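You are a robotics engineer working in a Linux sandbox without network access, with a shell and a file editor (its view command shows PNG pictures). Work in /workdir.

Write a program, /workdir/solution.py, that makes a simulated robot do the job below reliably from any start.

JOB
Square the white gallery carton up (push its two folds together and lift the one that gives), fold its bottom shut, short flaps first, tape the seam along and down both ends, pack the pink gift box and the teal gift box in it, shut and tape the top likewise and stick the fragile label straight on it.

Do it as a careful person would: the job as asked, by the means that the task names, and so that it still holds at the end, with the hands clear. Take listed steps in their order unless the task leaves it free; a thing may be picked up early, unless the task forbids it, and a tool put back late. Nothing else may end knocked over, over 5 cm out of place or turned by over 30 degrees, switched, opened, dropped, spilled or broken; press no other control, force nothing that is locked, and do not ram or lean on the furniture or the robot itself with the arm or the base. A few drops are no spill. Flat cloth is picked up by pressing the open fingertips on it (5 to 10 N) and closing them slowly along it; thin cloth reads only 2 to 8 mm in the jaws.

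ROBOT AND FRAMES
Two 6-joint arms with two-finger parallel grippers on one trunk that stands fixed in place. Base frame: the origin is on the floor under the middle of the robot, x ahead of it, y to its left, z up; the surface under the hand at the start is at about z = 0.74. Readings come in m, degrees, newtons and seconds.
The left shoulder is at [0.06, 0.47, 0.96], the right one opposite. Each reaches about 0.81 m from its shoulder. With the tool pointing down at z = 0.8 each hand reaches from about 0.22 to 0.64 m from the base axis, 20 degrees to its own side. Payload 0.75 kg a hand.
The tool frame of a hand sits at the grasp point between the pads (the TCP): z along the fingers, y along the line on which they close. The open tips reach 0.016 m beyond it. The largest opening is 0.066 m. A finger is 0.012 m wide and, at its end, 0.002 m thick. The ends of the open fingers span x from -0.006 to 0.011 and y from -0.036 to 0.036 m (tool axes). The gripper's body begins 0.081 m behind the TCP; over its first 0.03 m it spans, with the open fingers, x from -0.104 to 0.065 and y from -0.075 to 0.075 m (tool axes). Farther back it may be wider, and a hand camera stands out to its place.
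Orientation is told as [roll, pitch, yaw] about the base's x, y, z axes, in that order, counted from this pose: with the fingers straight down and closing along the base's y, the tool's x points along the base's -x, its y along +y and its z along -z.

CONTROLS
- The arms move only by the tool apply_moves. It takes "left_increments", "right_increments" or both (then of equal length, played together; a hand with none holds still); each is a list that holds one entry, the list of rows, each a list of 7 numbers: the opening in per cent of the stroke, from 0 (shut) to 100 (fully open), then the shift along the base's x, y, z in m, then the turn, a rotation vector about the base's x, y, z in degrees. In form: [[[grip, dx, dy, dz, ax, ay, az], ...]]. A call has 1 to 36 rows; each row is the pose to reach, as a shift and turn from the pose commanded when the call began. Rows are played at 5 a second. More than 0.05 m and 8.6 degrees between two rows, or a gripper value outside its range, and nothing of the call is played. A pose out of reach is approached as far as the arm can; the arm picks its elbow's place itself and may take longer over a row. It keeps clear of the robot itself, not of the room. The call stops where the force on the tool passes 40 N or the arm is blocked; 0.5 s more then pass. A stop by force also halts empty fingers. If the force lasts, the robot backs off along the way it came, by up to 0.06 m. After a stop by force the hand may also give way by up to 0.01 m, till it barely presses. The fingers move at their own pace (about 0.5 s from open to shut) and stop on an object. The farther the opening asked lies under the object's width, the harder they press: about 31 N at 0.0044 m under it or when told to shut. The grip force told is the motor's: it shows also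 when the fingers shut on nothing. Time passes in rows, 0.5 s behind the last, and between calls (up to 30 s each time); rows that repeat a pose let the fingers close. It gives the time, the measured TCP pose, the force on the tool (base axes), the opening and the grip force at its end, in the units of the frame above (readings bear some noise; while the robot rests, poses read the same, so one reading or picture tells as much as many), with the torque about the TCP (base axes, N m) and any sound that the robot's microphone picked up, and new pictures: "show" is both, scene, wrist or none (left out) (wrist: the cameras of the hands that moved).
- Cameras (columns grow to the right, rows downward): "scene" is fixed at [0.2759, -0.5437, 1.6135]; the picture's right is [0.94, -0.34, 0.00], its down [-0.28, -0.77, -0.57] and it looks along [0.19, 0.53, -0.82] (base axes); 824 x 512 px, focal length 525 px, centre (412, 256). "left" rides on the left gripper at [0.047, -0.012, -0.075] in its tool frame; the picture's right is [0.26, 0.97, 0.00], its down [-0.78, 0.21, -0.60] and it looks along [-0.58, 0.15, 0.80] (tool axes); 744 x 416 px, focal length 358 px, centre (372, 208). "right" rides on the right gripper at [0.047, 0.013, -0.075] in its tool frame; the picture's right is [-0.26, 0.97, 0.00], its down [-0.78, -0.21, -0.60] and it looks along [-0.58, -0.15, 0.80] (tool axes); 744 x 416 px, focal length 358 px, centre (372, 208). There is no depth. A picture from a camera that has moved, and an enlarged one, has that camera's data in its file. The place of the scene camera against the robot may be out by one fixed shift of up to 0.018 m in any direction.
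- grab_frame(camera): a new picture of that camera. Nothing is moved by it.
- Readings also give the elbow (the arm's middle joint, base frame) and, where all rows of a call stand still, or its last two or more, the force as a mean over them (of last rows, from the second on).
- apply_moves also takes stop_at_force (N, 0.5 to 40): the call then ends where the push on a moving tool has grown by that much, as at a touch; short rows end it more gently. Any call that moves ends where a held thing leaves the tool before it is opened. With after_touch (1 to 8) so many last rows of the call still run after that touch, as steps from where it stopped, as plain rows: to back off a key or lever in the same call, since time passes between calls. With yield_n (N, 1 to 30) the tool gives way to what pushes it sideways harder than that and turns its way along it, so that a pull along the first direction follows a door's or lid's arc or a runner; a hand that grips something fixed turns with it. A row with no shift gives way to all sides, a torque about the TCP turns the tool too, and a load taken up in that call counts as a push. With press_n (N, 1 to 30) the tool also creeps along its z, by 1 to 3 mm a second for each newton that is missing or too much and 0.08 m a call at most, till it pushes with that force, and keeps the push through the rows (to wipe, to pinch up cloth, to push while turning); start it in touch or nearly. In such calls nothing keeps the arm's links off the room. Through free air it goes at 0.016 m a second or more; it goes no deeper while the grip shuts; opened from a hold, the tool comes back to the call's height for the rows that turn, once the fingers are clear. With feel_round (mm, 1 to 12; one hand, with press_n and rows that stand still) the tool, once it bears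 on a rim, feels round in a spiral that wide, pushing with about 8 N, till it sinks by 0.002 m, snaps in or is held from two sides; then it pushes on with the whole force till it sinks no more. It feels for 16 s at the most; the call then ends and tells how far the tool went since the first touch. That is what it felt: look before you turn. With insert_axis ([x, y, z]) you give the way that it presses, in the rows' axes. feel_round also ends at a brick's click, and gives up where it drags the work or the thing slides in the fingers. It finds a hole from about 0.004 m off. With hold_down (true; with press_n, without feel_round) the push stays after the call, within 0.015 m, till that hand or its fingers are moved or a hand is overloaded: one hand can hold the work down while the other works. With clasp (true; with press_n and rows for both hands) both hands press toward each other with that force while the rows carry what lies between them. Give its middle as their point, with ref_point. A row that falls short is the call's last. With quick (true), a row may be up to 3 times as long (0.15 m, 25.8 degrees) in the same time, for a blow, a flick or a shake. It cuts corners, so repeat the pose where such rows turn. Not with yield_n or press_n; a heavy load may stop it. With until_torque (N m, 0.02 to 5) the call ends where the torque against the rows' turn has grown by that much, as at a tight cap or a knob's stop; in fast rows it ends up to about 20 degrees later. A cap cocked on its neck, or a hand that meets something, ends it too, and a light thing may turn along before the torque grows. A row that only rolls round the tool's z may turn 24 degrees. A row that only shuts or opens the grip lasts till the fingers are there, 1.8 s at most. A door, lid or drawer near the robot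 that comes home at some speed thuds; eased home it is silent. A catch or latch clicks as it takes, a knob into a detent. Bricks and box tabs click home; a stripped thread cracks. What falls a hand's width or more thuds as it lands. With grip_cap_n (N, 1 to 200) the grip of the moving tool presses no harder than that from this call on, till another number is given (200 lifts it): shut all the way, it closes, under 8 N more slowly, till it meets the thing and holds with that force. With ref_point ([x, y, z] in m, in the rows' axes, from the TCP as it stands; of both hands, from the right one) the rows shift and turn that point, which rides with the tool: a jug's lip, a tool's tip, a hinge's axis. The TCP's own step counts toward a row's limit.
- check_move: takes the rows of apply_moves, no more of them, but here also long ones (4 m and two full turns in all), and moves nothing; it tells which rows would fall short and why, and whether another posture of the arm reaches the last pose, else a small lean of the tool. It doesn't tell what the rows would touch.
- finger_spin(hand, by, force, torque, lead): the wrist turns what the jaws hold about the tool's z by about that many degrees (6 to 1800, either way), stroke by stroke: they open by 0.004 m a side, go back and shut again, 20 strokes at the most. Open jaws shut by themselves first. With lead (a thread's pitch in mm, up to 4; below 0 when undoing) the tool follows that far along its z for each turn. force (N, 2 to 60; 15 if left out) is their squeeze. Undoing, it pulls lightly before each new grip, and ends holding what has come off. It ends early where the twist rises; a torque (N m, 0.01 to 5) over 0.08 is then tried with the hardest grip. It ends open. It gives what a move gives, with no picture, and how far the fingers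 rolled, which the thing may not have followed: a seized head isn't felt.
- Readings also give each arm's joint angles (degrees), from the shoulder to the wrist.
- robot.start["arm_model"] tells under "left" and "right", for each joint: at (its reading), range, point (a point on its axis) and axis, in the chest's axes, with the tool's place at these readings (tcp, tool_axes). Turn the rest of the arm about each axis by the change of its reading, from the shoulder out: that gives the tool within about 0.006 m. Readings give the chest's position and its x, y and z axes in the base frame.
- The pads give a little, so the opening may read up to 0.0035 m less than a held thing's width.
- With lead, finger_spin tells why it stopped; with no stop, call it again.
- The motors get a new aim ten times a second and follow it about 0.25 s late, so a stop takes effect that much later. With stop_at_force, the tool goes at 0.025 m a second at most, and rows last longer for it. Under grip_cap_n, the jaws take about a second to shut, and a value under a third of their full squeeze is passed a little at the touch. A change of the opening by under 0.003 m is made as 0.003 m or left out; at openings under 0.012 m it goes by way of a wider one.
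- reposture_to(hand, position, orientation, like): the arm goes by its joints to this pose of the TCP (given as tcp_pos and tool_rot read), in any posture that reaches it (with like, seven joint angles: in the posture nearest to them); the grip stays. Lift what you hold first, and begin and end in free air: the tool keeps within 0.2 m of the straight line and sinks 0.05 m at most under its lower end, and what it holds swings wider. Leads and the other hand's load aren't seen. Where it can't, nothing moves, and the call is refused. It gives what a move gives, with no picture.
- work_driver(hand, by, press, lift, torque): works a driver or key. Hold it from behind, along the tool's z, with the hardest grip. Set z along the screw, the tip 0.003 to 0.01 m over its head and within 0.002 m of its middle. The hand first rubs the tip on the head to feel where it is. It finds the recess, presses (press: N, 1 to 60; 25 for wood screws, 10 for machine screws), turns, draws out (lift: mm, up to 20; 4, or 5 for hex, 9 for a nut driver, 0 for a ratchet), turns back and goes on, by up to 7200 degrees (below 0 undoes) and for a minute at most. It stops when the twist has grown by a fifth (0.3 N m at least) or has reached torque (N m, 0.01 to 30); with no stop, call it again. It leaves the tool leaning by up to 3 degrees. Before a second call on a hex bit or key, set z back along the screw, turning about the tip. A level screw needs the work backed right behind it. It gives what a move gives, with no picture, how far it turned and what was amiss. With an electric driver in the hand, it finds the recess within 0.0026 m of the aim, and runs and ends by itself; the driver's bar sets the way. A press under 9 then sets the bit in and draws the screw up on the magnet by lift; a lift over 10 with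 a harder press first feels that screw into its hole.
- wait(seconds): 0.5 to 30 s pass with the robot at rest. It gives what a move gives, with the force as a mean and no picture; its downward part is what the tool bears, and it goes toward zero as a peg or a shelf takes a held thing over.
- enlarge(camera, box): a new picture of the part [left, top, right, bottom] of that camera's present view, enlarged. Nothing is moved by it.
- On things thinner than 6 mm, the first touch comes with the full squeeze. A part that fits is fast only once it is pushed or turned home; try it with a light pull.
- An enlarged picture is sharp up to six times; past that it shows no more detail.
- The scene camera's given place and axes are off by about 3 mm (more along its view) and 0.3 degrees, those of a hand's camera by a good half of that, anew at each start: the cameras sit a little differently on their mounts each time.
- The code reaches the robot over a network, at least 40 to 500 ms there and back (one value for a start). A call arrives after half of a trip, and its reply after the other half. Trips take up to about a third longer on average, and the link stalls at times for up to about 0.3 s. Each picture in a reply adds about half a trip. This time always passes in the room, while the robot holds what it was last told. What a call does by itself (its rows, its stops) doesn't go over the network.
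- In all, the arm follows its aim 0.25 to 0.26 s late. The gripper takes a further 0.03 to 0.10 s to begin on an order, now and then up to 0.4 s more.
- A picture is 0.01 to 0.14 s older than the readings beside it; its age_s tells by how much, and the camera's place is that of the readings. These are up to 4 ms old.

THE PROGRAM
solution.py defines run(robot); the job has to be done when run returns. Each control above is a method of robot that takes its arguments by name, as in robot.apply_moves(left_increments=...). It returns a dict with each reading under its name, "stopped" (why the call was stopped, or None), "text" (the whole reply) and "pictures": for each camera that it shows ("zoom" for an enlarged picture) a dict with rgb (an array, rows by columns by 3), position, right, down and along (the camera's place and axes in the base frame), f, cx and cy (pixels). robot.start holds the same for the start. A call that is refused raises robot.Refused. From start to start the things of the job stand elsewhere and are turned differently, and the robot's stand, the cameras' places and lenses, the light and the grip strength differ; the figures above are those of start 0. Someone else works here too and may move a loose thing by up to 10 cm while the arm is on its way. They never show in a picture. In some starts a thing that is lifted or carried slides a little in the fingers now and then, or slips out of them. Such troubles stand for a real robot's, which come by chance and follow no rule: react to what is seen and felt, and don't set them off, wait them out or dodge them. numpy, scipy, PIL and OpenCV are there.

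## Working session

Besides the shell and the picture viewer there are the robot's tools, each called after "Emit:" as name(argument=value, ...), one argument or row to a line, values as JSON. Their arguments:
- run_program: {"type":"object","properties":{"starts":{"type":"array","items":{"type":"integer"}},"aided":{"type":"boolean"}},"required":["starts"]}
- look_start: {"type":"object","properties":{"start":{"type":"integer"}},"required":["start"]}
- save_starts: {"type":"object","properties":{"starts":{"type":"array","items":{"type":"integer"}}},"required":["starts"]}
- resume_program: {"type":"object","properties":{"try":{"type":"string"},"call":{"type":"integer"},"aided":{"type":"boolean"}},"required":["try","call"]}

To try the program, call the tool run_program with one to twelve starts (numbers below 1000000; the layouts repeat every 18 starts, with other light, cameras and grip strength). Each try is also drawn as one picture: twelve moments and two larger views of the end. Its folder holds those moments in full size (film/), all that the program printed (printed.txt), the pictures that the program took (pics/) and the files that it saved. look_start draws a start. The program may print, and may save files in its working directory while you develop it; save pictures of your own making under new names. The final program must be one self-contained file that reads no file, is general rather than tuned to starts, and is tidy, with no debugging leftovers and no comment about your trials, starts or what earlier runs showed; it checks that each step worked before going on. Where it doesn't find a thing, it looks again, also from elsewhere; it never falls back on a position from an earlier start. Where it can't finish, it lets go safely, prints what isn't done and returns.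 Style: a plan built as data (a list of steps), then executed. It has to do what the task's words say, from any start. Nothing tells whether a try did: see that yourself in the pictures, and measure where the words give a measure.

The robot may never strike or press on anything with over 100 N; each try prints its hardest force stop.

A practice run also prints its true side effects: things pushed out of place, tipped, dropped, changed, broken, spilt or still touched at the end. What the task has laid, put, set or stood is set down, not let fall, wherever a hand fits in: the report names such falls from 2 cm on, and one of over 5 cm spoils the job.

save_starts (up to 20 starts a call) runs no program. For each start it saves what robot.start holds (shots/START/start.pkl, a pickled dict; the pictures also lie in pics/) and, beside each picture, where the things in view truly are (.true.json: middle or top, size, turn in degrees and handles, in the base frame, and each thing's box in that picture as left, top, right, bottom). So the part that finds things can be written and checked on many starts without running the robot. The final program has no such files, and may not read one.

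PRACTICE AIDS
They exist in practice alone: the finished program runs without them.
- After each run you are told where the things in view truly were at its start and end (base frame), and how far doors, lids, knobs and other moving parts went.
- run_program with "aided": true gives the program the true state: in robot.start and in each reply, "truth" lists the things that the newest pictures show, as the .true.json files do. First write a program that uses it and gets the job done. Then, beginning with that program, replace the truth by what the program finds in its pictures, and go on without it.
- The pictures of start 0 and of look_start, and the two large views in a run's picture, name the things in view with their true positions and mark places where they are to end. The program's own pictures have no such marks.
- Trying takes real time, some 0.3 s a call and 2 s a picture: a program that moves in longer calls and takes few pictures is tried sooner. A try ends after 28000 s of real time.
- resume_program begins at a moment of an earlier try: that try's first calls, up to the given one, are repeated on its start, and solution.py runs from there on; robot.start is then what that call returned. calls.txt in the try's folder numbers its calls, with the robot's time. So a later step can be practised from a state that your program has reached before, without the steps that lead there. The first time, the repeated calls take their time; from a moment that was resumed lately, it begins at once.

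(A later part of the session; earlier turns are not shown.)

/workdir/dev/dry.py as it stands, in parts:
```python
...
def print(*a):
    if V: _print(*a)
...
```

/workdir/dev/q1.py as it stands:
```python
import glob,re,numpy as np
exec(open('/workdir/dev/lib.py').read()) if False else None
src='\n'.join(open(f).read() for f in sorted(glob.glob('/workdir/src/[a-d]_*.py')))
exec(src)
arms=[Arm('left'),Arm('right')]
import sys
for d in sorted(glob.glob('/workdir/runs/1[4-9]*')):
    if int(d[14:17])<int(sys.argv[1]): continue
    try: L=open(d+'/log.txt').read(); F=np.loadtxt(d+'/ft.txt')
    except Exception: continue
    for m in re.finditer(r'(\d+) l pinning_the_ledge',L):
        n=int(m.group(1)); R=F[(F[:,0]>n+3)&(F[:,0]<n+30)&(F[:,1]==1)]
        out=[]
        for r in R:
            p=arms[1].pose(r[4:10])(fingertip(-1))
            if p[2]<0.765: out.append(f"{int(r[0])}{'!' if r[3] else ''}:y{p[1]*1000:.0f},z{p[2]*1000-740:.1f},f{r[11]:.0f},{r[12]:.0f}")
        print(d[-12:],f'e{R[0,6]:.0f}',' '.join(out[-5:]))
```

Emit:
resume_program(
  try="144_start137",
  call=102,
  aided=true,
)

```text
start 137: the program ran to its end; ended at 363 s after 58 calls; force stops 0; side effects: none; picture: runs/159_start137/film.png
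truly, at the start (base frame, m): white gallery carton middle [0.42, -0.07, 0.742], turned -90.0 degrees; pink gift box middle [0.307, 0.181, 0.757], turned -75.0 degrees; white gallery carton inside top [0.375, -0.07, 0.813], turned -90.0 degrees; teal gift box middle [0.414, 0.178, 0.757], turned -98.0 degrees; fragile label middle [0.548, 0.209, 0.815], turned -85.0 degrees; white gallery carton left bottom flap middle [0.338, -0.04, 0.748], turned to 0.0 degrees (shut 90.0, open 0.0); white gallery carton front bottom flap middle [0.334, -0.07, 0.742], turned to 0.0 degrees (shut 90.0, open 0.0); white gallery carton left wall middle [0.42, -0.04, 0.748], turned to 2.0 degrees (shut 90.0, open 0.0); white gallery carton back bottom flap middle [0.334, -0.21, 0.751], turned to 0.0 degrees (shut 90.0, open 0.0); white gallery carton back wall middle [0.42, -0.21, 0.751], turned to 178.0 degrees (shut 90.0, open 0.0); white gallery carton left top flap middle [0.502, -0.04, 0.748], turned to 0.0 degrees (shut 90.0, open 0.0); white gallery carton front top flap middle [0.506, -0.07, 0.742], turned to 0.0 degrees (shut 90.0, open 0.0); white gallery carton right bottom flap middle [0.338, -0.24, 0.744], turned to -0.0 degrees (shut 90.0, open 0.0); white gallery carton right wall middle [0.42, -0.24, 0.744], turned to 2.0 degrees (shut 90.0, open 0.0); label feeder middle [0.573, 0.211, 0.777], turned -85.0 degrees; white gallery carton back top flap middle [0.506, -0.21, 0.751], turned to 0.0 degrees (shut 90.0, open 0.0)
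truly, at the end (base frame, m): white gallery carton middle [0.466, -0.06, 0.742], turned -100.0 degrees; pink gift box middle [0.307, 0.181, 0.757], turned -75.0 degrees; teal gift box middle [0.414, 0.178, 0.757], turned -98.0 degrees; fragile label middle [0.548, 0.209, 0.815], turned -85.0 degrees; white gallery carton right bottom flap middle [0.367, -0.145, 0.813], turned to 1.4 degrees (shut 90.0, open 0.0); white gallery carton back bottom flap middle [0.381, -0.046, 0.886], turned to -0.6 degrees (shut 90.0, open 0.0); label feeder middle [0.573, 0.211, 0.777], turned -85.0 degrees; white gallery carton right wall middle [0.448, -0.161, 0.814], turned to 88.9 degrees (shut 90.0, open 0.0); white gallery carton left bottom flap middle [0.404, 0.054, 0.814], turned to 0.1 degrees (shut 90.0, open 0.0); white gallery carton back wall middle [0.466, -0.062, 0.885], turned to 91.1 degrees (shut 90.0, open 0.0); white gallery carton left wall middle [0.485, 0.039, 0.814], turned to 88.9 degrees (shut 90.0, open 0.0)
truly, parts that move: white gallery carton left bottom flap turns from 90 (shut) to 0 (open) degrees: 0 at the start, 0 to 0.1 on the way, 0.1 at the end; white gallery carton front bottom flap turns from 90 (shut) to 0 (open) degrees: 0 at the start, -0.7 to 0 on the way, -0 at the end; white gallery carton left wall turns from 90 (shut) to 0 (open) degrees: 2 at the start, 2 to 135 on the way, 88.9 at the end; white gallery carton back bottom flap turns from 90 (shut) to 0 (open) degrees: 0 at the start, -0.6 to 0 on the way, -0.6 at the end; white gallery carton back wall turns from 90 (shut) to 0 (open) degrees: 178 at the start, 45 to 178 on the way, 91.1 at the end; white gallery carton left top flap turns from 90 (shut) to 0 (open) degrees: 0 at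 the start, 0 to 0 on the way, 0 at the end; white gallery carton front top flap turns from 90 (shut) to 0 (open) degrees: 0 at the start, 0 to 0.6 on the way, 0.6 at the end; white gallery carton right bottom flap turns from 90 (shut) to 0 (open) degrees: -0 at the start, -0 to 5.8 on the way, 1.4 at the end
```

Emit:
resume_program(
  try="144_start135",
  call=136,
  aided=true,
)

```text
start 135: the program ran to its end; ended at 396 s after 62 calls; force stops 0; side effects: none; picture: runs/160_start135/film.png
truly, at the start (base frame, m): white gallery carton middle [0.47, -0.12, 0.742], turned -90.0 degrees; pink gift box middle [0.38, 0.121, 0.757], turned -83.0 degrees; white gallery carton inside top [0.425, -0.12, 0.813], turned -90.0 degrees; teal gift box middle [0.477, 0.134, 0.757], turned -87.0 degrees; fragile label middle [0.584, 0.148, 0.815], turned -88.0 degrees; white gallery carton left bottom flap middle [0.388, -0.09, 0.748], turned to 0.0 degrees (shut 90.0, open 0.0); label feeder middle [0.61, 0.15, 0.777], turned -88.0 degrees; white gallery carton front bottom flap middle [0.384, -0.12, 0.742], turned to 0.0 degrees (shut 90.0, open 0.0); white gallery carton back bottom flap middle [0.384, -0.26, 0.751], turned to 0.0 degrees (shut 90.0, open 0.0); white gallery carton left wall middle [0.47, -0.09, 0.748], turned to 2.0 degrees (shut 90.0, open 0.0); white gallery carton right bottom flap middle [0.388, -0.29, 0.744], turned to -0.0 degrees (shut 90.0, open 0.0); white gallery carton back wall middle [0.47, -0.26, 0.751], turned to 178.0 degrees (shut 90.0, open 0.0); white gallery carton right wall middle [0.47, -0.29, 0.744], turned to 2.0 degrees (shut 90.0, open 0.0); white gallery carton left top flap middle [0.552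, -0.09, 0.748], turned to 0.0 degrees (shut 90.0, open 0.0); white gallery carton front top flap middle [0.556, -0.12, 0.742], turned to 0.0 degrees (shut 90.0, open 0.0); white gallery carton back top flap middle [0.556, -0.26, 0.751], turned to 0.0 degrees (shut 90.0, open 0.0)
truly, at the end (base frame, m): white gallery carton middle [0.482, -0.109, 0.742], turned -102.0 degrees; pink gift box middle [0.38, 0.121, 0.757], turned -83.0 degrees; teal gift box middle [0.477, 0.134, 0.757], turned -87.0 degrees; fragile label middle [0.584, 0.148, 0.815], turned -88.0 degrees; white gallery carton right bottom flap middle [0.38, -0.192, 0.814], turned to 1.3 degrees (shut 90.0, open 0.0); white gallery carton back bottom flap middle [0.397, -0.093, 0.886], turned to -0.4 degrees (shut 90.0, open 0.0); white gallery carton right wall middle [0.46, -0.21, 0.814], turned to 88.9 degrees (shut 90.0, open 0.0); white gallery carton back wall middle [0.481, -0.111, 0.885], turned to 91.1 degrees (shut 90.0, open 0.0); label feeder middle [0.61, 0.15, 0.777], turned -88.0 degrees
truly, parts that move: white gallery carton left bottom flap turns from 90 (shut) to 0 (open) degrees: 0 at the start, 0 to 0 on the way, 0 at the end; white gallery carton front bottom flap turns from 90 (shut) to 0 (open) degrees: 0 at the start, -0.2 to 0 on the way, -0 at the end; white gallery carton back bottom flap turns from 90 (shut) to 0 (open) degrees: 0 at the start, -0.4 to 0.5 on the way, -0.4 at the end; white gallery carton left wall turns from 90 (shut) to 0 (open) degrees: 2 at the start, 2 to 135 on the way, 88.9 at the end; white gallery carton right bottom flap turns from 90 (shut) to 0 (open) degrees: -0 at the start, -0.1 to 5.4 on the way, 1.3 at the end; white gallery carton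 back wall turns from 90 (shut) to 0 (open) degrees: 178 at the start, 45 to 178 on the way, 91.1 at the end; white gallery carton right wall turns from 90 (shut) to 0 (open) degrees: 2 at the start, 2 to 135 on the way, 88.9 at the end; white gallery carton left top flap turns from 90 (shut) to 0 (open) degrees: 0 at the start, 0 to 0 on the way, 0 at the end
```

```bash
cd /workdir && sed -i 's#runs/1\[45\]\*#runs/1[4-9]*#' dev/q1.py; python3 dev/q1.py 158; grep -h "see.* 1v" runs/15[89]*/log.txt runs/160*/log.txt | cut -c1-100
```

```text
158_start130 e149 116:y-297,z7.3,f-1,-9 122:y-288,z3.5,f-2,6 123:y-286,z3.2,f-3,5 124:y-283,z2.9,f-4,6 125:y-279,z2.5,f-3,6
159_start137 e149 125:y-294,z2.2,f-1,-7 128:y-286,z1.7,f-2,6 129:y-283,z1.3,f-3,5 130:y-280,z1.0,f-4,6 131:y-279,z0.5,f-6,5
160_start135 e149 161:y-334,z1.8,f-1,-9 165:y-324,z-0.6,f-1,6 166:y-321,z-0.4,f-3,6 167:y-317,z-0.5,f-3,6 168:y-316,z-0.8,f-6,7
  see 95 carton 1v b0.93 s0.07 no truth [ 439 -143  747] psi76 up0.00 sk-88 [0,0,0,0] [0,1,0,0]
  see 134 carton 1v b1.00 s0.07 T[ 445 -136  772] psi74 up0.00 sk-66 [0,0,1,-1] [0,0,0,0] | d[-2 -1 
  see 155 carton 1v b0.99 s0.05 T[471 -60 814] psi78 up0.00 sk-1 [0,0,1,-1] [0,0,0,0] | d[-2 -2  0] 
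  see 104 carton 1v b1.00 s0.10 T[ 439 -141  749] psi77 up-0.00 sk-88 [0,0,0,0] [0,0,0,0] | d[ 1 -2 
  see 139 carton 1v b1.00 s0.10 T[ 442 -136  773] psi76 up0.00 sk-66 [0,0,1,-1] [0,1,0,0] | d[ 1 -1 
  see 160 carton 1v b1.00 s0.06 T[466 -61 814] psi79 up-0.00 sk-1 [0,0,1,-1] [0,1,0,0] | d[ 1 -3  0]
  see 138 carton 1v b1.00 s0.10 T[ 448 -191  746] psi75 up-0.00 sk-88 [0,0,0,0] [0,0,0,0] | d[-2  2 
  see 178 carton 1v b1.00 s0.10 T[ 451 -185  772] psi74 up0.00 sk-66 [0,0,1,0] [0,0,0,0] | d[-2  2  
  see 198 carton 1v b1.00 s0.06 T[ 481 -110  814] psi78 up-0.00 sk-1 [0,0,1,0] [0,0,0,0] | d[-2  1  
```

```bash
cd /workdir && cp -r src src_160 && awk 'length>120' src/*.py; timeout 500 python3 dev/dry.py 2>&1 | tail -22 | cut -c1-160; dev/final; cp solution.py final_161.py; python3 -c "import ast;ast.parse(open('solution.py').read())"; grep -n "open(\|pickle\|truth" solution.py
```

```text
0 ok [(0.38, 'relaying_a_box')] ['push_wall:131 l-trunk 3']
1 ok [(0.34, 'laying_the_label')] ['slide:62 l-pink gift box -9', 'slide:63 l-pink gift box -2']
2 ok [] ['slide:62 l-pink gift box -5', 'slide:63 l-pink gift box -5']
3 ok [] []
4 ok [] ['push_wall:131 l-trunk 3']
5 ok [] []
6 ok [] []
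7 ok [] []
8 ok [] []
9 ok [(0.37, 'relaying_a_box')] []
10 ok [] []
11 ok [] []
12 ok [] ['push_wall:131 l-trunk 3']
13 ok [(0.32, 'laying_the_label'), (0.38, 'relaying_a_box')] ['slide:62 l-teal gift box -10', 'slide:63 l-teal gift box -9']
14 ok [] ['push_wall:131 l-trunk 3']
15 ok [] ['push_wall:131 l-trunk 3']
16 ok [] []
17 ok [] []
unused ['__add__', '_end', '__sub__', '__matmul__', '__call__'] lines 2781 longest 120
stand {'_end'}
```

Emit:
run_program(
  starts=[138,139,140,141,142,143,144,145,146,147],
)

```text
start 138: the program ran to its end; ended at 1515 s after 706 calls; force stops 0; side effects: none; picture: runs/161_start138/film.png
truly, at the start (base frame, m): white gallery carton middle [0.467, -0.122, 0.742], turned -91.0 degrees; pink gift box middle [0.384, 0.135, 0.757], turned -81.0 degrees; white gallery carton inside top [0.423, -0.121, 0.813], turned -91.0 degrees; teal gift box middle [0.475, 0.17, 0.757], turned -82.0 degrees; fragile label middle [0.595, 0.151, 0.815], turned -95.0 degrees; white gallery carton left bottom flap middle [0.385, -0.091, 0.748], turned to 0.0 degrees (shut 90.0, open 0.0); white gallery carton front bottom flap middle [0.381, -0.121, 0.742], turned to 0.0 degrees (shut 90.0, open 0.0); white gallery carton left wall middle [0.468, -0.092, 0.748], turned to 2.0 degrees (shut 90.0, open 0.0); white gallery carton back bottom flap middle [0.379, -0.261, 0.751], turned to 0.0 degrees (shut 90.0, open 0.0); white gallery carton right bottom flap middle [0.383, -0.291, 0.744], turned to -0.0 degrees (shut 90.0, open 0.0); white gallery carton back wall middle [0.466, -0.262, 0.751], turned to 178.0 degrees (shut 90.0, open 0.0); label feeder middle [0.621, 0.149, 0.777], turned -95.0 degrees; white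 gallery carton left top flap middle [0.55, -0.093, 0.748], turned to 0.0 degrees (shut 90.0, open 0.0); white gallery carton front top flap middle [0.554, -0.123, 0.742], turned to 0.0 degrees (shut 90.0, open 0.0); white gallery carton right wall middle [0.465, -0.292, 0.744], turned to 2.0 degrees (shut 90.0, open 0.0); white gallery carton back top flap middle [0.552, -0.263, 0.751], turned to 0.0 degrees (shut 90.0, open 0.0)
truly, at the end (base frame, m): white gallery carton middle [0.465, -0.101, 0.792], turned -45.0 degrees; fragile label middle [0.438, -0.139, 0.845], turned -136.0 degrees; red tape gun middle [0.499, -0.531, 0.769], turned -3.0 degrees
truly, parts that move: white gallery carton left bottom flap turns from 90 (shut) to 0 (open) degrees: 0 at the start, 0 to 151.7 on the way, 89.7 at the end; white gallery carton front bottom flap turns from 90 (shut) to 0 (open) degrees: 0 at the start, -1.5 to 90.5 on the way, 90 at the end; white gallery carton left wall turns from 90 (shut) to 0 (open) degrees: 2 at the start, 2 to 135 on the way, 87.8 at the end; white gallery carton back bottom flap turns from 90 (shut) to 0 (open) degrees: 0 at the start, -0.4 to 90.5 on the way, 90 at the end; white gallery carton right bottom flap turns from 90 (shut) to 0 (open) degrees: -0 at the start, -0 to 157.3 on the way, 89.7 at the end; white gallery carton back wall turns from 90 (shut) to 0 (open) degrees: 178 at the start, 45 to 178 on the way, 92.2 at the end; white gallery carton left top flap turns from 90 (shut) to 0 (open) degrees: 0 at the start, 0 to 155.1 on the way, 93.7 at the end; white gallery carton front top flap turns from 90 (shut) to 0 (open) degrees: 0 at the start, -2.3 to 90.5 on the way, 90.4 at the end
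The carton is packed, taped and labelled.

start 139: the program ran to its end; ended at 1535 s after 752 calls; force stops 0; side effects: none; picture: runs/161_start139/film.png
truly, at the start (base frame, m): white gallery carton middle [0.42, -0.17, 0.742], turned -90.0 degrees; pink gift box middle [0.321, 0.111, 0.757], turned -72.0 degrees; white gallery carton inside top [0.375, -0.17, 0.813], turned -90.0 degrees; teal gift box middle [0.42, 0.093, 0.757], turned -92.0 degrees; fragile label middle [0.524, 0.097, 0.815], turned -70.0 degrees; white gallery carton left bottom flap middle [0.338, -0.14, 0.748], turned to 0.0 degrees (shut 90.0, open 0.0); white gallery carton front bottom flap middle [0.334, -0.17, 0.742], turned to 0.0 degrees (shut 90.0, open 0.0); white gallery carton left wall middle [0.42, -0.14, 0.748], turned to 2.0 degrees (shut 90.0, open 0.0); white gallery carton back bottom flap middle [0.334, -0.31, 0.751], turned to 0.0 degrees (shut 90.0, open 0.0); white gallery carton left top flap middle [0.502, -0.14, 0.748], turned to 0.0 degrees (shut 90.0, open 0.0); white gallery carton back wall middle [0.42, -0.31, 0.751], turned to 178.0 degrees (shut 90.0, open 0.0); white gallery carton right bottom flap middle [0.338, -0.34, 0.744], turned to -0.0 degrees (shut 90.0, open 0.0); white gallery carton front top flap middle [0.506, -0.17, 0.742], turned to 0.0 degrees (shut 90.0, open 0.0); white gallery carton right wall middle [0.42, -0.34, 0.744], turned to 2.0 degrees (shut 90.0, open 0.0); white gallery carton back top flap middle [0.506, -0.31, 0.751], turned to 0.0 degrees (shut 90.0, open 0.0); label feeder middle [0.549, 0.106, 0.777], turned -70.0 degrees
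truly, at the end (base frame, m): white gallery carton middle [0.458, -0.096, 0.792], turned -44.0 degrees; fragile label middle [0.432, -0.132, 0.845], turned -135.0 degrees; white gallery carton back top flap middle [0.387, -0.177, 0.843], turned to 90.4 degrees (shut 90.0, open 0.0); white gallery carton back wall middle [0.362, -0.203, 0.792], turned to 92.0 degrees (shut 90.0, open 0.0); white gallery carton left top flap middle [0.363, -0.103, 0.835], turned to 96.5 degrees (shut 90.0, open 0.0); white gallery carton right top flap middle [0.457, -0.196, 0.838], turned to 92.3 degrees (shut 90.0, open 0.0); white gallery carton front top flap middle [0.433, -0.122, 0.843], turned to 90.6 degrees (shut 90.0, open 0.0); white gallery carton left wall middle [0.336, -0.079, 0.792], turned to 88.0 degrees (shut 90.0, open 0.0); white gallery carton right wall middle [0.483, -0.22, 0.792], turned to 88.0 degrees (shut 90.0, open 0.0); label feeder middle [0.549, 0.106, 0.777], turned -70.0 degrees
truly, parts that move: white gallery carton left bottom flap turns from 90 (shut) to 0 (open) degrees: 0 at the start, 0 to 159.8 on the way, 89.7 at the end; white gallery carton front bottom flap turns from 90 (shut) to 0 (open) degrees: 0 at the start, -1.4 to 90.7 on the way, 90 at the end; white gallery carton left wall turns from 90 (shut) to 0 (open) degrees: 2 at the start, 2 to 135 on the way, 88 at the end; white gallery carton back bottom flap turns from 90 (shut) to 0 (open) degrees: 0 at the start, -1.5 to 90.5 on the way, 90 at the end; white gallery carton left top flap turns from 90 (shut) to 0 (open) degrees: 0 at the start, 0 to 156.1 on the way, 96.5 at the end; white gallery carton back wall turns from 90 (shut) to 0 (open) degrees: 178 at the start, 45 to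 178 on the way, 92 at the end; white gallery carton right bottom flap turns from 90 (shut) to 0 (open) degrees: -0 at the start, -0 to 155.4 on the way, 89.7 at the end; white gallery carton front top flap turns from 90 (shut) to 0 (open) degrees: 0 at the start, -2 to 90.8 on the way, 90.6 at the end
The carton is packed, taped and labelled.

start 140: the program ran to its end; ended at 1585 s after 802 calls; force stops 0; side effects: none; picture: runs/161_start140/film.png
truly, at the start (base frame, m): pink gift box middle [0.42, 0.136, 0.757], turned -100.0 degrees; white gallery carton inside top [0.475, -0.12, 0.813], turned -90.0 degrees; teal gift box middle [0.527, 0.148, 0.757], turned -85.0 degrees; fragile label middle [0.638, 0.158, 0.815], turned -85.0 degrees; white gallery carton left bottom flap middle [0.438, -0.09, 0.748], turned to 0.0 degrees (shut 90.0, open 0.0); white gallery carton front bottom flap middle [0.434, -0.12, 0.742], turned to 0.0 degrees (shut 90.0, open 0.0); white gallery carton back bottom flap middle [0.434, -0.26, 0.751], turned to 0.0 degrees (shut 90.0, open 0.0); white gallery carton left wall middle [0.52, -0.09, 0.748], turned to 2.0 degrees (shut 90.0, open 0.0); white gallery carton right bottom flap middle [0.438, -0.29, 0.744], turned to -0.0 degrees (shut 90.0, open 0.0); white gallery carton back wall middle [0.52, -0.26, 0.751], turned to 178.0 degrees (shut 90.0, open 0.0); white gallery carton right wall middle [0.52, -0.29, 0.744], turned to 2.0 degrees (shut 90.0, open 0.0); white gallery carton left top flap middle [0.602, -0.09, 0.748], turned to 0.0 degrees (shut 90.0, open 0.0); label feeder middle [0.664, 0.16, 0.777], turned -85.0 degrees; white gallery carton front top flap middle [0.606, -0.12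, 0.742], turned to 0.0 degrees (shut 90.0, open 0.0); white gallery carton back top flap middle [0.606, -0.26, 0.751], turned to 0.0 degrees (shut 90.0, open 0.0); white gallery carton right top flap middle [0.602, -0.29, 0.744], turned to -0.0 degrees (shut 90.0, open 0.0)
truly, at the end (base frame, m): white gallery carton middle [0.456, -0.105, 0.792], turned -48.0 degrees; fragile label middle [0.427, -0.137, 0.845], turned -138.0 degrees; white gallery carton back top flap middle [0.379, -0.179, 0.843], turned to 90.3 degrees (shut 90.0, open 0.0); white gallery carton back wall middle [0.352, -0.203, 0.792], turned to 91.5 degrees (shut 90.0, open 0.0); white gallery carton left top flap middle [0.36, -0.104, 0.838], turned to 92.2 degrees (shut 90.0, open 0.0); white gallery carton right top flap middle [0.448, -0.204, 0.839], turned to 91.0 degrees (shut 90.0, open 0.0); white gallery carton front top flap middle [0.43, -0.128, 0.843], turned to 90.4 degrees (shut 90.0, open 0.0); white gallery carton left wall middle [0.336, -0.078, 0.792], turned to 88.5 degrees (shut 90.0, open 0.0); white gallery carton right wall middle [0.473, -0.23, 0.792], turned to 88.5 degrees (shut 90.0, open 0.0)
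truly, parts that move: white gallery carton left bottom flap turns from 90 (shut) to 0 (open) degrees: 0 at the start, 0 to 160.9 on the way, 89.7 at the end; white gallery carton front bottom flap turns from 90 (shut) to 0 (open) degrees: 0 at the start, -0.1 to 90.7 on the way, 90 at the end; white gallery carton back bottom flap turns from 90 (shut) to 0 (open) degrees: 0 at the start, -0.4 to 91 on the way, 90 at the end; white gallery carton left wall turns from 90 (shut) to 0 (open) degrees: 2 at the start, 2 to 135 on the way, 88.5 at the end; white gallery carton right bottom flap turns from 90 (shut) to 0 (open) degrees: -0 at the start, -0 to 154.6 on the way, 89.7 at the end; white gallery carton back wall turns from 90 (shut) to 0 (open) degrees: 178 at the start, 45 to 178 on the way, 91.5 at the end; white gallery carton right wall turns from 90 (shut) to 0 (open) degrees: 2 at the start, 2 to 135 on the way, 88.5 at the end; white gallery carton left top flap turns from 90 (shut) to 0 (open) degrees: 0 at the start, 0 to 156.5 on the way, 92.2 at the end
The carton is packed, taped and labelled.

start 141: the program ran to its end; ended at 1412 s after 738 calls; force stops 1, the hardest at 40 N; side effects: pink gift box was let fall 2 cm into its place; picture: runs/161_start141/film.png
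truly, at the start (base frame, m): white gallery carton middle [0.42, -0.12, 0.742], turned -90.0 degrees; pink gift box middle [0.311, 0.145, 0.757], turned -89.0 degrees; white gallery carton inside top [0.375, -0.12, 0.813], turned -90.0 degrees; teal gift box middle [0.435, 0.158, 0.757], turned -94.0 degrees; fragile label middle [0.536, 0.142, 0.815], turned -86.0 degrees; white gallery carton left wall middle [0.42, -0.09, 0.748], turned to 2.0 degrees (shut 90.0, open 0.0); white gallery carton left bottom flap middle [0.338, -0.09, 0.748], turned to 0.0 degrees (shut 90.0, open 0.0); white gallery carton front bottom flap middle [0.334, -0.12, 0.742], turned to 0.0 degrees (shut 90.0, open 0.0); white gallery carton back wall middle [0.42, -0.26, 0.751], turned to 178.0 degrees (shut 90.0, open 0.0); white gallery carton back bottom flap middle [0.334, -0.26, 0.751], turned to 0.0 degrees (shut 90.0, open 0.0); white gallery carton left top flap middle [0.502, -0.09, 0.748], turned to 0.0 degrees (shut 90.0, open 0.0); white gallery carton front top flap middle [0.506, -0.12, 0.742], turned to 0.0 degrees (shut 90.0, open 0.0); white gallery carton right wall middle [0.42, -0.29, 0.744], turned to 2.0 degrees (shut 90.0, open 0.0); white gallery carton right bottom flap middle [0.338, -0.29, 0.744], turned to -0.0 degrees (shut 90.0, open 0.0); white gallery carton back top flap middle [0.506, -0.26, 0.751], turned to 0.0 degrees (shut 90.0, open 0.0); label feeder middle [0.562, 0.144, 0.777], turned -86.0 degrees
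truly, at the end (base frame, m): white gallery carton middle [0.471, -0.102, 0.792], turned -45.0 degrees; fragile label middle [0.445, -0.137, 0.845], turned -135.0 degrees; red tape gun middle [0.444, -0.559, 0.769], turned -23.0 degrees; label feeder middle [0.562, 0.144, 0.777], turned -86.0 degrees
truly, parts that move: white gallery carton left wall turns from 90 (shut) to 0 (open) degrees: 2 at the start, 2 to 135 on the way, 87.5 at the end; white gallery carton left bottom flap turns from 90 (shut) to 0 (open) degrees: 0 at the start, -0.1 to 160.1 on the way, 89.7 at the end; white gallery carton front bottom flap turns from 90 (shut) to 0 (open) degrees: 0 at the start, -4.9 to 90.5 on the way, 90 at the end; white gallery carton back wall turns from 90 (shut) to 0 (open) degrees: 178 at the start, 45 to 178 on the way, 92.5 at the end; white gallery carton back bottom flap turns from 90 (shut) to 0 (open) degrees: 0 at the start, -1.2 to 90.4 on the way, 90 at the end; white gallery carton left top flap turns from 90 (shut) to 0 (open) degrees: 0 at the start, 0 to 156 on the way, 93.1 at the end; white gallery carton front top flap turns from 90 (shut) to 0 (open) degrees: 0 at the start, -1.8 to 90.5 on the way, 90.4 at the end; white gallery carton right wall turns from 90 (shut) to 0 (open) degrees: 2 at the start, 2 to 135 on the way, 87.5 at the end
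square the carton up: the move was stopped: stopped in row 22 (right hand): the force on the tool passed its limit at 40 N (the readings are from after the stop); the commanded pose is now the measured one
The carton is packed, taped and labelled.

start 142: the program ran to its end; ended at 1373 s after 690 calls; force stops 0; side effects: none; picture: runs/161_start142/film.png
truly, at the start (base frame, m): white gallery carton middle [0.42, -0.02, 0.742], turned -90.0 degrees; pink gift box middle [0.306, 0.225, 0.757], turned -108.0 degrees; white gallery carton inside top [0.375, -0.02, 0.813], turned -90.0 degrees; teal gift box middle [0.43, 0.257, 0.757], turned -107.0 degrees; fragile label middle [0.55, 0.254, 0.815], turned -86.0 degrees; label feeder middle [0.575, 0.256, 0.777], turned -86.0 degrees; white gallery carton left bottom flap middle [0.338, 0.01, 0.748], turned to 0.0 degrees (shut 90.0, open 0.0); white gallery carton front bottom flap middle [0.334, -0.02, 0.742], turned to 0.0 degrees (shut 90.0, open 0.0); white gallery carton back bottom flap middle [0.334, -0.16, 0.751], turned to 0.0 degrees (shut 90.0, open 0.0); white gallery carton left wall middle [0.42, 0.01, 0.748], turned to 2.0 degrees (shut 90.0, open 0.0); white gallery carton right bottom flap middle [0.338, -0.19, 0.744], turned to -0.0 degrees (shut 90.0, open 0.0); white gallery carton back wall middle [0.42, -0.16, 0.751], turned to 178.0 degrees (shut 90.0, open 0.0); white gallery carton right wall middle [0.42, -0.19, 0.744], turned to 2.0 degrees (shut 90.0, open 0.0); white gallery carton left top flap middle [0.502, 0.01, 0.748], turned to 0.0 degrees (shut 90.0, open 0.0); white gallery carton front top flap middle [0.506, -0.02, 0.742], turned to 0.0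 degrees (shut 90.0, open 0.0); white gallery carton back top flap middle [0.506, -0.16, 0.751], turned to 0.0 degrees (shut 90.0, open 0.0)
truly, at the end (base frame, m): white gallery carton middle [0.454, -0.1, 0.792], turned -48.0 degrees; fragile label middle [0.427, -0.13, 0.845], turned -137.0 degrees; red tape gun middle [0.452, -0.443, 0.769], turned 6.0 degrees; white gallery carton back top flap middle [0.378, -0.177, 0.843], turned to 90.3 degrees (shut 90.0, open 0.0); white gallery carton back wall middle [0.352, -0.201, 0.792], turned to 92.4 degrees (shut 90.0, open 0.0); white gallery carton right top flap middle [0.446, -0.2, 0.838], turned to 91.9 degrees (shut 90.0, open 0.0); white gallery carton right wall middle [0.471, -0.226, 0.792], turned to 87.6 degrees (shut 90.0, open 0.0); white gallery carton front top flap middle [0.427, -0.124, 0.843], turned to 90.5 degrees (shut 90.0, open 0.0); white gallery carton left top flap middle [0.359, -0.1, 0.834], turned to 97.6 degrees (shut 90.0, open 0.0); label feeder middle [0.575, 0.256, 0.777], turned -86.0 degrees; white gallery carton left wall middle [0.334, -0.075, 0.792], turned to 87.6 degrees (shut 90.0, open 0.0)
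truly, parts that move: white gallery carton left bottom flap turns from 90 (shut) to 0 (open) degrees: 0 at the start, -0.4 to 156.3 on the way, 89.7 at the end; white gallery carton front bottom flap turns from 90 (shut) to 0 (open) degrees: 0 at the start, 0 to 90.5 on the way, 90 at the end; white gallery carton back bottom flap turns from 90 (shut) to 0 (open) degrees: 0 at the start, -0.6 to 90.4 on the way, 90 at the end; white gallery carton left wall turns from 90 (shut) to 0 (open) degrees: 2 at the start, 2 to 135 on the way, 87.6 at the end; white gallery carton right bottom flap turns from 90 (shut) to 0 (open) degrees: -0 at the start, -0 to 156.6 on the way, 89.7 at the end; white gallery carton back wall turns from 90 (shut) to 0 (open) degrees: 178 at the start, 45 to 178 on the way, 92.4 at the end; white gallery carton right wall turns from 90 (shut) to 0 (open) degrees: 2 at the start, 2 to 135 on the way, 87.6 at the end; white gallery carton left top flap turns from 90 (shut) to 0 (open) degrees: 0 at the start, 0 to 161.5 on the way, 97.6 at the end
The carton is packed, taped and labelled.

start 143: the program ran to its end; ended at 1384 s after 676 calls; force stops 0; side effects: none; picture: runs/161_start143/film.png
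truly, at the start (base frame, m): white gallery carton middle [0.42, -0.07, 0.742], turned -90.0 degrees; pink gift box middle [0.33, 0.168, 0.757], turned -72.0 degrees; white gallery carton inside top [0.375, -0.07, 0.813], turned -90.0 degrees; teal gift box middle [0.423, 0.19, 0.757], turned -93.0 degrees; fragile label middle [0.554, 0.19, 0.815], turned -90.0 degrees; white gallery carton front bottom flap middle [0.334, -0.07, 0.742], turned to 0.0 degrees (shut 90.0, open 0.0); white gallery carton left bottom flap middle [0.338, -0.04, 0.748], turned to 0.0 degrees (shut 90.0, open 0.0); white gallery carton back bottom flap middle [0.334, -0.21, 0.751], turned to 0.0 degrees (shut 90.0, open 0.0); white gallery carton left wall middle [0.42, -0.04, 0.748], turned to 2.0 degrees (shut 90.0, open 0.0); white gallery carton back wall middle [0.42, -0.21, 0.751], turned to 178.0 degrees (shut 90.0, open 0.0); white gallery carton left top flap middle [0.502, -0.04, 0.748], turned to 0.0 degrees (shut 90.0, open 0.0); white gallery carton front top flap middle [0.506, -0.07, 0.742], turned to 0.0 degrees (shut 90.0, open 0.0); white gallery carton back top flap middle [0.506, -0.21, 0.751], turned to 0.0 degrees (shut 90.0, open 0.0); label feeder middle [0.58, 0.19, 0.777], turned -90.0 degrees
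truly, at the end (base frame, m): white gallery carton middle [0.474, -0.095, 0.792], turned -49.0 degrees; fragile label middle [0.446, -0.126, 0.845], turned -139.0 degrees; red tape gun middle [0.459, -0.516, 0.769], turned 15.0 degrees; white gallery carton back top flap middle [0.396, -0.17, 0.843], turned to 90.3 degrees (shut 90.0, open 0.0); white gallery carton back wall middle [0.369, -0.194, 0.792], turned to 92.2 degrees (shut 90.0, open 0.0); white gallery carton right top flap middle [0.464, -0.195, 0.839], turned to 90.0 degrees (shut 90.0, open 0.0); white gallery carton right wall middle [0.489, -0.221, 0.792], turned to 87.8 degrees (shut 90.0, open 0.0); white gallery carton front top flap middle [0.447, -0.119, 0.843], turned to 90.3 degrees (shut 90.0, open 0.0); white gallery carton left top flap middle [0.379, -0.094, 0.838], turned to 91.1 degrees (shut 90.0, open 0.0); label feeder middle [0.58, 0.19, 0.777], turned -90.0 degrees; white gallery carton left wall middle [0.355, -0.068, 0.792], turned to 87.8 degrees (shut 90.0, open 0.0)
truly, parts that move: white gallery carton front bottom flap turns from 90 (shut) to 0 (open) degrees: 0 at the start, -0.1 to 90.5 on the way, 90 at the end; white gallery carton left bottom flap turns from 90 (shut) to 0 (open) degrees: 0 at the start, 0 to 156.9 on the way, 89.7 at the end; white gallery carton back bottom flap turns from 90 (shut) to 0 (open) degrees: 0 at the start, -0.6 to 90.4 on the way, 90 at the end; white gallery carton left wall turns from 90 (shut) to 0 (open) degrees: 2 at the start, 2 to 135 on the way, 87.8 at the end; white gallery carton back wall turns from 90 (shut) to 0 (open) degrees: 178 at the start, 45 to 178 on the way, 92.2 at the end; white gallery carton left top flap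 turns from 90 (shut) to 0 (open) degrees: 0 at the start, 0 to 155.5 on the way, 91.1 at the end; white gallery carton front top flap turns from 90 (shut) to 0 (open) degrees: 0 at the start, -1.9 to 90.4 on the way, 90.3 at the end; white gallery carton back top flap turns from 90 (shut) to 0 (open) degrees: 0 at the start, -1.7 to 90.4 on the way, 90.3 at the end
The carton is packed, taped and labelled.

start 144: the program ran to its end; ended at 1415 s after 732 calls; force stops 0; side effects: none; picture: runs/161_start144/film.png
truly, at the start (base frame, m): white gallery carton middle [0.47, -0.123, 0.742], turned -90.0 degrees; pink gift box middle [0.365, 0.158, 0.757], turned -86.0 degrees; white gallery carton inside top [0.426, -0.123, 0.813], turned -90.0 degrees; teal gift box middle [0.498, 0.142, 0.757], turned -96.0 degrees; fragile label middle [0.591, 0.168, 0.815], turned -96.0 degrees; white gallery carton left bottom flap middle [0.388, -0.093, 0.748], turned to 0.0 degrees (shut 90.0, open 0.0); white gallery carton front bottom flap middle [0.384, -0.123, 0.742], turned to 0.0 degrees (shut 90.0, open 0.0); white gallery carton back bottom flap middle [0.383, -0.263, 0.751], turned to 0.0 degrees (shut 90.0, open 0.0); white gallery carton left wall middle [0.47, -0.093, 0.748], turned to 2.0 degrees (shut 90.0, open 0.0); white gallery carton right bottom flap middle [0.387, -0.293, 0.744], turned to -0.0 degrees (shut 90.0, open 0.0); white gallery carton back wall middle [0.47, -0.263, 0.751], turned to 178.0 degrees (shut 90.0, open 0.0); label feeder middle [0.617, 0.165, 0.777], turned -96.0 degrees; white gallery carton right wall middle [0.47, -0.293, 0.744], turned to 2.0 degrees (shut 90.0, open 0.0); white gallery carton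 left top flap middle [0.553, -0.093, 0.748], turned to 0.0 degrees (shut 90.0, open 0.0); white gallery carton front top flap middle [0.557, -0.124, 0.742], turned to 0.0 degrees (shut 90.0, open 0.0); white gallery carton back top flap middle [0.556, -0.264, 0.751], turned to 0.0 degrees (shut 90.0, open 0.0)
truly, at the end (base frame, m): white gallery carton middle [0.468, -0.099, 0.792], turned -44.0 degrees; fragile label middle [0.442, -0.131, 0.845], turned -134.0 degrees; white gallery carton back top flap middle [0.397, -0.18, 0.843], turned to 90.2 degrees (shut 90.0, open 0.0); white gallery carton back wall middle [0.372, -0.205, 0.792], turned to 92.2 degrees (shut 90.0, open 0.0); white gallery carton left top flap middle [0.373, -0.105, 0.838], turned to 91.3 degrees (shut 90.0, open 0.0); white gallery carton right top flap middle [0.467, -0.199, 0.839], turned to 90.3 degrees (shut 90.0, open 0.0); white gallery carton front top flap middle [0.443, -0.124, 0.843], turned to 90.4 degrees (shut 90.0, open 0.0); white gallery carton left wall middle [0.347, -0.081, 0.792], turned to 87.8 degrees (shut 90.0, open 0.0); label feeder middle [0.617, 0.165, 0.777], turned -96.0 degrees; white gallery carton right wall middle [0.493, -0.223, 0.792], turned to 87.8 degrees (shut 90.0, open 0.0)
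truly, parts that move: white gallery carton left bottom flap turns from 90 (shut) to 0 (open) degrees: 0 at the start, 0 to 160.5 on the way, 89.7 at the end; white gallery carton front bottom flap turns from 90 (shut) to 0 (open) degrees: 0 at the start, -1.5 to 90.6 on the way, 90 at the end; white gallery carton back bottom flap turns from 90 (shut) to 0 (open) degrees: 0 at the start, -0.6 to 90.4 on the way, 90 at the end; white gallery carton left wall turns from 90 (shut) to 0 (open) degrees: 2 at the start, 2 to 135 on the way, 87.8 at the end; white gallery carton right bottom flap turns from 90 (shut) to 0 (open) degrees: -0 at the start, -0 to 156.7 on the way, 89.7 at the end; white gallery carton back wall turns from 90 (shut) to 0 (open) degrees: 178 at the start, 45 to 178 on the way, 92.2 at the end; white gallery carton right wall turns from 90 (shut) to 0 (open) degrees: 2 at the start, 2 to 135 on the way, 87.8 at the end; white gallery carton left top flap turns from 90 (shut) to 0 (open) degrees: 0 at the start, 0 to 156.4 on the way, 91.3 at the end
The carton is packed, taped and labelled.

start 145: the program ran to its end; ended at 1790 s after 819 calls; force stops 0; side effects: none; picture: runs/161_start145/film.png
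truly, at the start (base frame, m): white gallery carton middle [0.52, -0.17, 0.742], turned -90.0 degrees; pink gift box middle [0.409, 0.09, 0.757], turned -75.0 degrees; white gallery carton inside top [0.475, -0.17, 0.813], turned -90.0 degrees; teal gift box middle [0.528, 0.114, 0.757], turned -74.0 degrees; fragile label middle [0.648, 0.107, 0.815], turned -89.0 degrees; white gallery carton left bottom flap middle [0.438, -0.14, 0.748], turned to 0.0 degrees (shut 90.0, open 0.0); white gallery carton front bottom flap middle [0.434, -0.17, 0.742], turned to 0.0 degrees (shut 90.0, open 0.0); white gallery carton left wall middle [0.52, -0.14, 0.748], turned to 2.0 degrees (shut 90.0, open 0.0); white gallery carton back bottom flap middle [0.434, -0.31, 0.751], turned to 0.0 degrees (shut 90.0, open 0.0); white gallery carton right bottom flap middle [0.438, -0.34, 0.744], turned to -0.0 degrees (shut 90.0, open 0.0); white gallery carton back wall middle [0.52, -0.31, 0.751], turned to 178.0 degrees (shut 90.0, open 0.0); white gallery carton left top flap middle [0.602, -0.14, 0.748], turned to 0.0 degrees (shut 90.0, open 0.0); white gallery carton right wall middle [0.52, -0.34, 0.744], turned to 2.0 degrees (shut 90.0, open 0.0); white gallery carton front top flap middle [0.606, -0.17, 0.742], turned to 0.0 degrees (shut 90.0, open 0.0); white gallery carton back top flap middle [0.606, -0.31, 0.751], turned to 0.0 degrees (shut 90.0, open 0.0); white gallery carton right top flap middle [0.602, -0.34, 0.744], turned to -0.0 degrees (shut 90.0, open 0.0)
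truly, at the end (base frame, m): white gallery carton middle [0.46, -0.099, 0.792], turned -45.0 degrees; fragile label middle [0.435, -0.132, 0.845], turned -135.0 degrees; red tape gun middle [0.547, -0.596, 0.769], turned -6.0 degrees; white gallery carton back wall middle [0.362, -0.204, 0.792], turned to 91.6 degrees (shut 90.0, open 0.0); white gallery carton back top flap middle [0.387, -0.178, 0.843], turned to 90.3 degrees (shut 90.0, open 0.0)
truly, parts that move: white gallery carton left bottom flap turns from 90 (shut) to 0 (open) degrees: 0 at the start, -0.2 to 162.5 on the way, 89.7 at the end; white gallery carton front bottom flap turns from 90 (shut) to 0 (open) degrees: 0 at the start, -1.5 to 90.7 on the way, 90 at the end; white gallery carton left wall turns from 90 (shut) to 0 (open) degrees: 2 at the start, 2 to 135 on the way, 88.4 at the end; white gallery carton back bottom flap turns from 90 (shut) to 0 (open) degrees: 0 at the start, -0.4 to 90.5 on the way, 90 at the end; white gallery carton right bottom flap turns from 90 (shut) to 0 (open) degrees: -0 at the start, -0 to 152.5 on the way, 89.7 at the end; white gallery carton back wall turns from 90 (shut) to 0 (open) degrees: 178 at the start, 45 to 178 on the way, 91.6 at the end; white gallery carton left top flap turns from 90 (shut) to 0 (open) degrees: 0 at the start, 0 to 157.3 on the way, 95 at the end; white gallery carton right wall turns from 90 (shut) to 0 (open) degrees: 2 at the start, 2 to 135 on the way, 88.4 at the end
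tape the top: stopped in row 20 (right hand): the held thing left the tool; the commanded pose is now the measured one
The carton is packed, taped and labelled.

start 146: the program ran to its end; ended at 1494 s after 697 calls; force stops 0; side effects: none; picture: runs/161_start146/film.png
truly, at the start (base frame, m): white gallery carton middle [0.52, -0.12, 0.742], turned -90.0 degrees; pink gift box middle [0.408, 0.117, 0.757], turned -95.0 degrees; white gallery carton inside top [0.475, -0.12, 0.813], turned -90.0 degrees; teal gift box middle [0.548, 0.159, 0.757], turned -75.0 degrees; fragile label middle [0.647, 0.14, 0.815], turned -91.0 degrees; white gallery carton left bottom flap middle [0.438, -0.09, 0.748], turned to 0.0 degrees (shut 90.0, open 0.0); white gallery carton front bottom flap middle [0.434, -0.12, 0.742], turned to 0.0 degrees (shut 90.0, open 0.0); white gallery carton back bottom flap middle [0.434, -0.26, 0.751], turned to 0.0 degrees (shut 90.0, open 0.0); white gallery carton right bottom flap middle [0.438, -0.29, 0.744], turned to -0.0 degrees (shut 90.0, open 0.0); white gallery carton left wall middle [0.52, -0.09, 0.748], turned to 2.0 degrees (shut 90.0, open 0.0); white gallery carton back wall middle [0.52, -0.26, 0.751], turned to 178.0 degrees (shut 90.0, open 0.0); white gallery carton right wall middle [0.52, -0.29, 0.744], turned to 2.0 degrees (shut 90.0, open 0.0); label feeder middle [0.673, 0.14, 0.777], turned -91.0 degrees; white gallery carton left top flap middle [0.602, -0.09, 0.748], turned to 0.0 degrees (shut 90.0, open 0.0); white gallery carton front top flap middle [0.606, -0.12, 0.742], turned to 0.0 degrees (shut 90.0, open 0.0); white gallery carton back top flap middle [0.606, -0.26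, 0.751], turned to 0.0 degrees (shut 90.0, open 0.0)
truly, at the end (base frame, m): white gallery carton middle [0.469, -0.1, 0.792], turned -45.0 degrees; fragile label middle [0.442, -0.135, 0.845], turned -135.0 degrees; red tape gun middle [0.553, -0.54, 0.769], turned 2.0 degrees; white gallery carton back wall middle [0.37, -0.205, 0.792], turned to 92.1 degrees (shut 90.0, open 0.0); white gallery carton back top flap middle [0.396, -0.179, 0.843], turned to 90.2 degrees (shut 90.0, open 0.0); white gallery carton right top flap middle [0.465, -0.2, 0.839], turned to 90.0 degrees (shut 90.0, open 0.0); white gallery carton right wall middle [0.491, -0.224, 0.792], turned to 87.9 degrees (shut 90.0, open 0.0); white gallery carton front top flap middle [0.443, -0.125, 0.843], turned to 90.3 degrees (shut 90.0, open 0.0); white gallery carton left top flap middle [0.374, -0.104, 0.839], turned to 90.0 degrees (shut 90.0, open 0.0)
truly, parts that move: white gallery carton left bottom flap turns from 90 (shut) to 0 (open) degrees: 0 at the start, -0.2 to 159 on the way, 89.7 at the end; white gallery carton front bottom flap turns from 90 (shut) to 0 (open) degrees: 0 at the start, -1.4 to 90.6 on the way, 90 at the end; white gallery carton back bottom flap turns from 90 (shut) to 0 (open) degrees: 0 at the start, -1.4 to 90.5 on the way, 90 at the end; white gallery carton right bottom flap turns from 90 (shut) to 0 (open) degrees: -0 at the start, -0 to 157.6 on the way, 89.7 at the end; white gallery carton left wall turns from 90 (shut) to 0 (open) degrees: 2 at the start, 2 to 135 on the way, 87.9 at the end; white gallery carton back wall turns from 90 (shut) to 0 (open) degrees: 178 at the start, 45 to 178 on the way, 92.1 at the end; white gallery carton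 right wall turns from 90 (shut) to 0 (open) degrees: 2 at the start, 2 to 135 on the way, 87.9 at the end; white gallery carton left top flap turns from 90 (shut) to 0 (open) degrees: 0 at the start, 0 to 153.5 on the way, 90 at the end
The carton is packed, taped and labelled.

start 147: the program ran to its end; ended at 1421 s after 714 calls; force stops 1, the hardest at 43 N; side effects: teal gift box was let fall 3 cm into its place; picture: runs/161_start147/film.png
truly, at the start (base frame, m): white gallery carton middle [0.42, -0.02, 0.742], turned -90.0 degrees; pink gift box middle [0.307, 0.255, 0.757], turned -101.0 degrees; white gallery carton inside top [0.375, -0.02, 0.813], turned -90.0 degrees; teal gift box middle [0.438, 0.261, 0.757], turned -112.0 degrees; fragile label middle [0.54, 0.263, 0.815], turned -86.0 degrees; label feeder middle [0.566, 0.265, 0.777], turned -86.0 degrees; white gallery carton left bottom flap middle [0.338, 0.01, 0.748], turned to 0.0 degrees (shut 90.0, open 0.0); white gallery carton front bottom flap middle [0.334, -0.02, 0.742], turned to 0.0 degrees (shut 90.0, open 0.0); white gallery carton back bottom flap middle [0.334, -0.16, 0.751], turned to 0.0 degrees (shut 90.0, open 0.0); white gallery carton left wall middle [0.42, 0.01, 0.748], turned to 2.0 degrees (shut 90.0, open 0.0); white gallery carton back wall middle [0.42, -0.16, 0.751], turned to 178.0 degrees (shut 90.0, open 0.0); white gallery carton left top flap middle [0.502, 0.01, 0.748], turned to 0.0 degrees (shut 90.0, open 0.0); white gallery carton front top flap middle [0.506, -0.02, 0.742], turned to 0.0 degrees (shut 90.0, open 0.0); white gallery carton back top flap middle [0.506, -0.16, 0.751], turned to 0.0 degrees (shut 90.0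, open 0.0)
truly, at the end (base frame, m): white gallery carton middle [0.469, -0.098, 0.792], turned -48.0 degrees; fragile label middle [0.441, -0.13, 0.845], turned -139.0 degrees; red tape gun middle [0.465, -0.438, 0.769], turned 2.0 degrees; white gallery carton back top flap middle [0.393, -0.174, 0.843], turned to 90.3 degrees (shut 90.0, open 0.0); white gallery carton back wall middle [0.366, -0.198, 0.792], turned to 92.4 degrees (shut 90.0, open 0.0); white gallery carton right top flap middle [0.461, -0.198, 0.839], turned to 91.0 degrees (shut 90.0, open 0.0); white gallery carton right wall middle [0.486, -0.224, 0.792], turned to 87.6 degrees (shut 90.0, open 0.0); white gallery carton back bottom flap middle [0.393, -0.174, 0.742], turned to 90.0 degrees (shut 90.0, open 0.0); white gallery carton front top flap middle [0.443, -0.122, 0.843], turned to 90.4 degrees (shut 90.0, open 0.0); white gallery carton left top flap middle [0.374, -0.098, 0.836], turned to 95.1 degrees (shut 90.0, open 0.0); label feeder middle [0.568, 0.274, 0.777], turned -89.0 degrees; white gallery carton left wall middle [0.349, -0.072, 0.792], turned to 87.6 degrees (shut 90.0, open 0.0)
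truly, parts that move: white gallery carton left bottom flap turns from 90 (shut) to 0 (open) degrees: 0 at the start, -0.3 to 157.6 on the way, 89.7 at the end; white gallery carton front bottom flap turns from 90 (shut) to 0 (open) degrees: 0 at the start, -5.7 to 90.5 on the way, 90 at the end; white gallery carton back bottom flap turns from 90 (shut) to 0 (open) degrees: 0 at the start, -1.4 to 90.4 on the way, 90 at the end; white gallery carton left wall turns from 90 (shut) to 0 (open) degrees: 2 at the start, 2 to 134.4 on the way, 87.6 at the end; white gallery carton back wall turns from 90 (shut) to 0 (open) degrees: 178 at the start, 45.6 to 178 on the way, 92.4 at the end; white gallery carton left top flap turns from 90 (shut) to 0 (open) degrees: 0 at the start, 0 to 158.8 on the way, 95.1 at the end; white gallery carton front top flap turns from 90 (shut) to 0 (open) degrees: 0 at the start, -2.5 to 90.5 on the way, 90.4 at the end; white gallery carton back top flap turns from 90 (shut) to 0 (open) degrees: 0 at the start, -0.3 to 90.4 on the way, 90.3 at the end
square the carton up: the move was stopped: stopped in row 22 (right hand): the force on the tool passed its limit at 43 N (the readings are from after the stop); the commanded pose is now the measured one
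The carton is packed, taped and labelled.
```

```bash
cd /workdir; ls runs/161_start141 runs/161_start141/film; ls runs/161_start141/pics | tail -8; python3 - <<'E'
from PIL import Image
import glob
ims=[]
for s in range(138,148):
    f=sorted(glob.glob(f'/workdir/runs/161_start{s}/film/*'))
    print(s,[x.split('/')[-1] for x in f][-3:],Image.open(f[-1]).size)
E
```

```text
runs/161_start141:
calls.txt
film
film.png
pics
printed.txt
solution.py

runs/161_start141/film:
00_0s.png
01_49s.png
02_86s.png
03_146s.png
04_216s.png
05_335s.png
06_463s.png
07_682s.png
08_800s.png
09_986s.png
10_1153s.png
11_1412s.png
789_left.json
789_left.png
797_zoom.json
797_zoom.png
798_zoom.json
798_zoom.png
799_zoom.json
799_zoom.png
138 ['09_1051s.png', '10_1235s.png', '11_1515s.png'] (640, 400)
139 ['09_1073s.png', '10_1259s.png', '11_1535s.png'] (640, 400)
140 ['09_1152s.png', '10_1347s.png', '11_1585s.png'] (640, 400)
141 ['09_986s.png', '10_1153s.png', '11_1412s.png'] (640, 400)
142 ['09_970s.png', '10_1200s.png', '11_1373s.png'] (640, 400)
143 ['09_982s.png', '10_1161s.png', '11_1384s.png'] (640, 400)
144 ['09_1024s.png', '10_1199s.png', '11_1415s.png'] (640, 400)
145 ['09_1225s.png', '10_1507s.png', '11_1790s.png'] (640, 400)
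146 ['09_1082s.png', '10_1264s.png', '11_1494s.png'] (640, 400)
147 ['09_1036s.png', '10_1212s.png', '11_1421s.png'] (640, 400)
```

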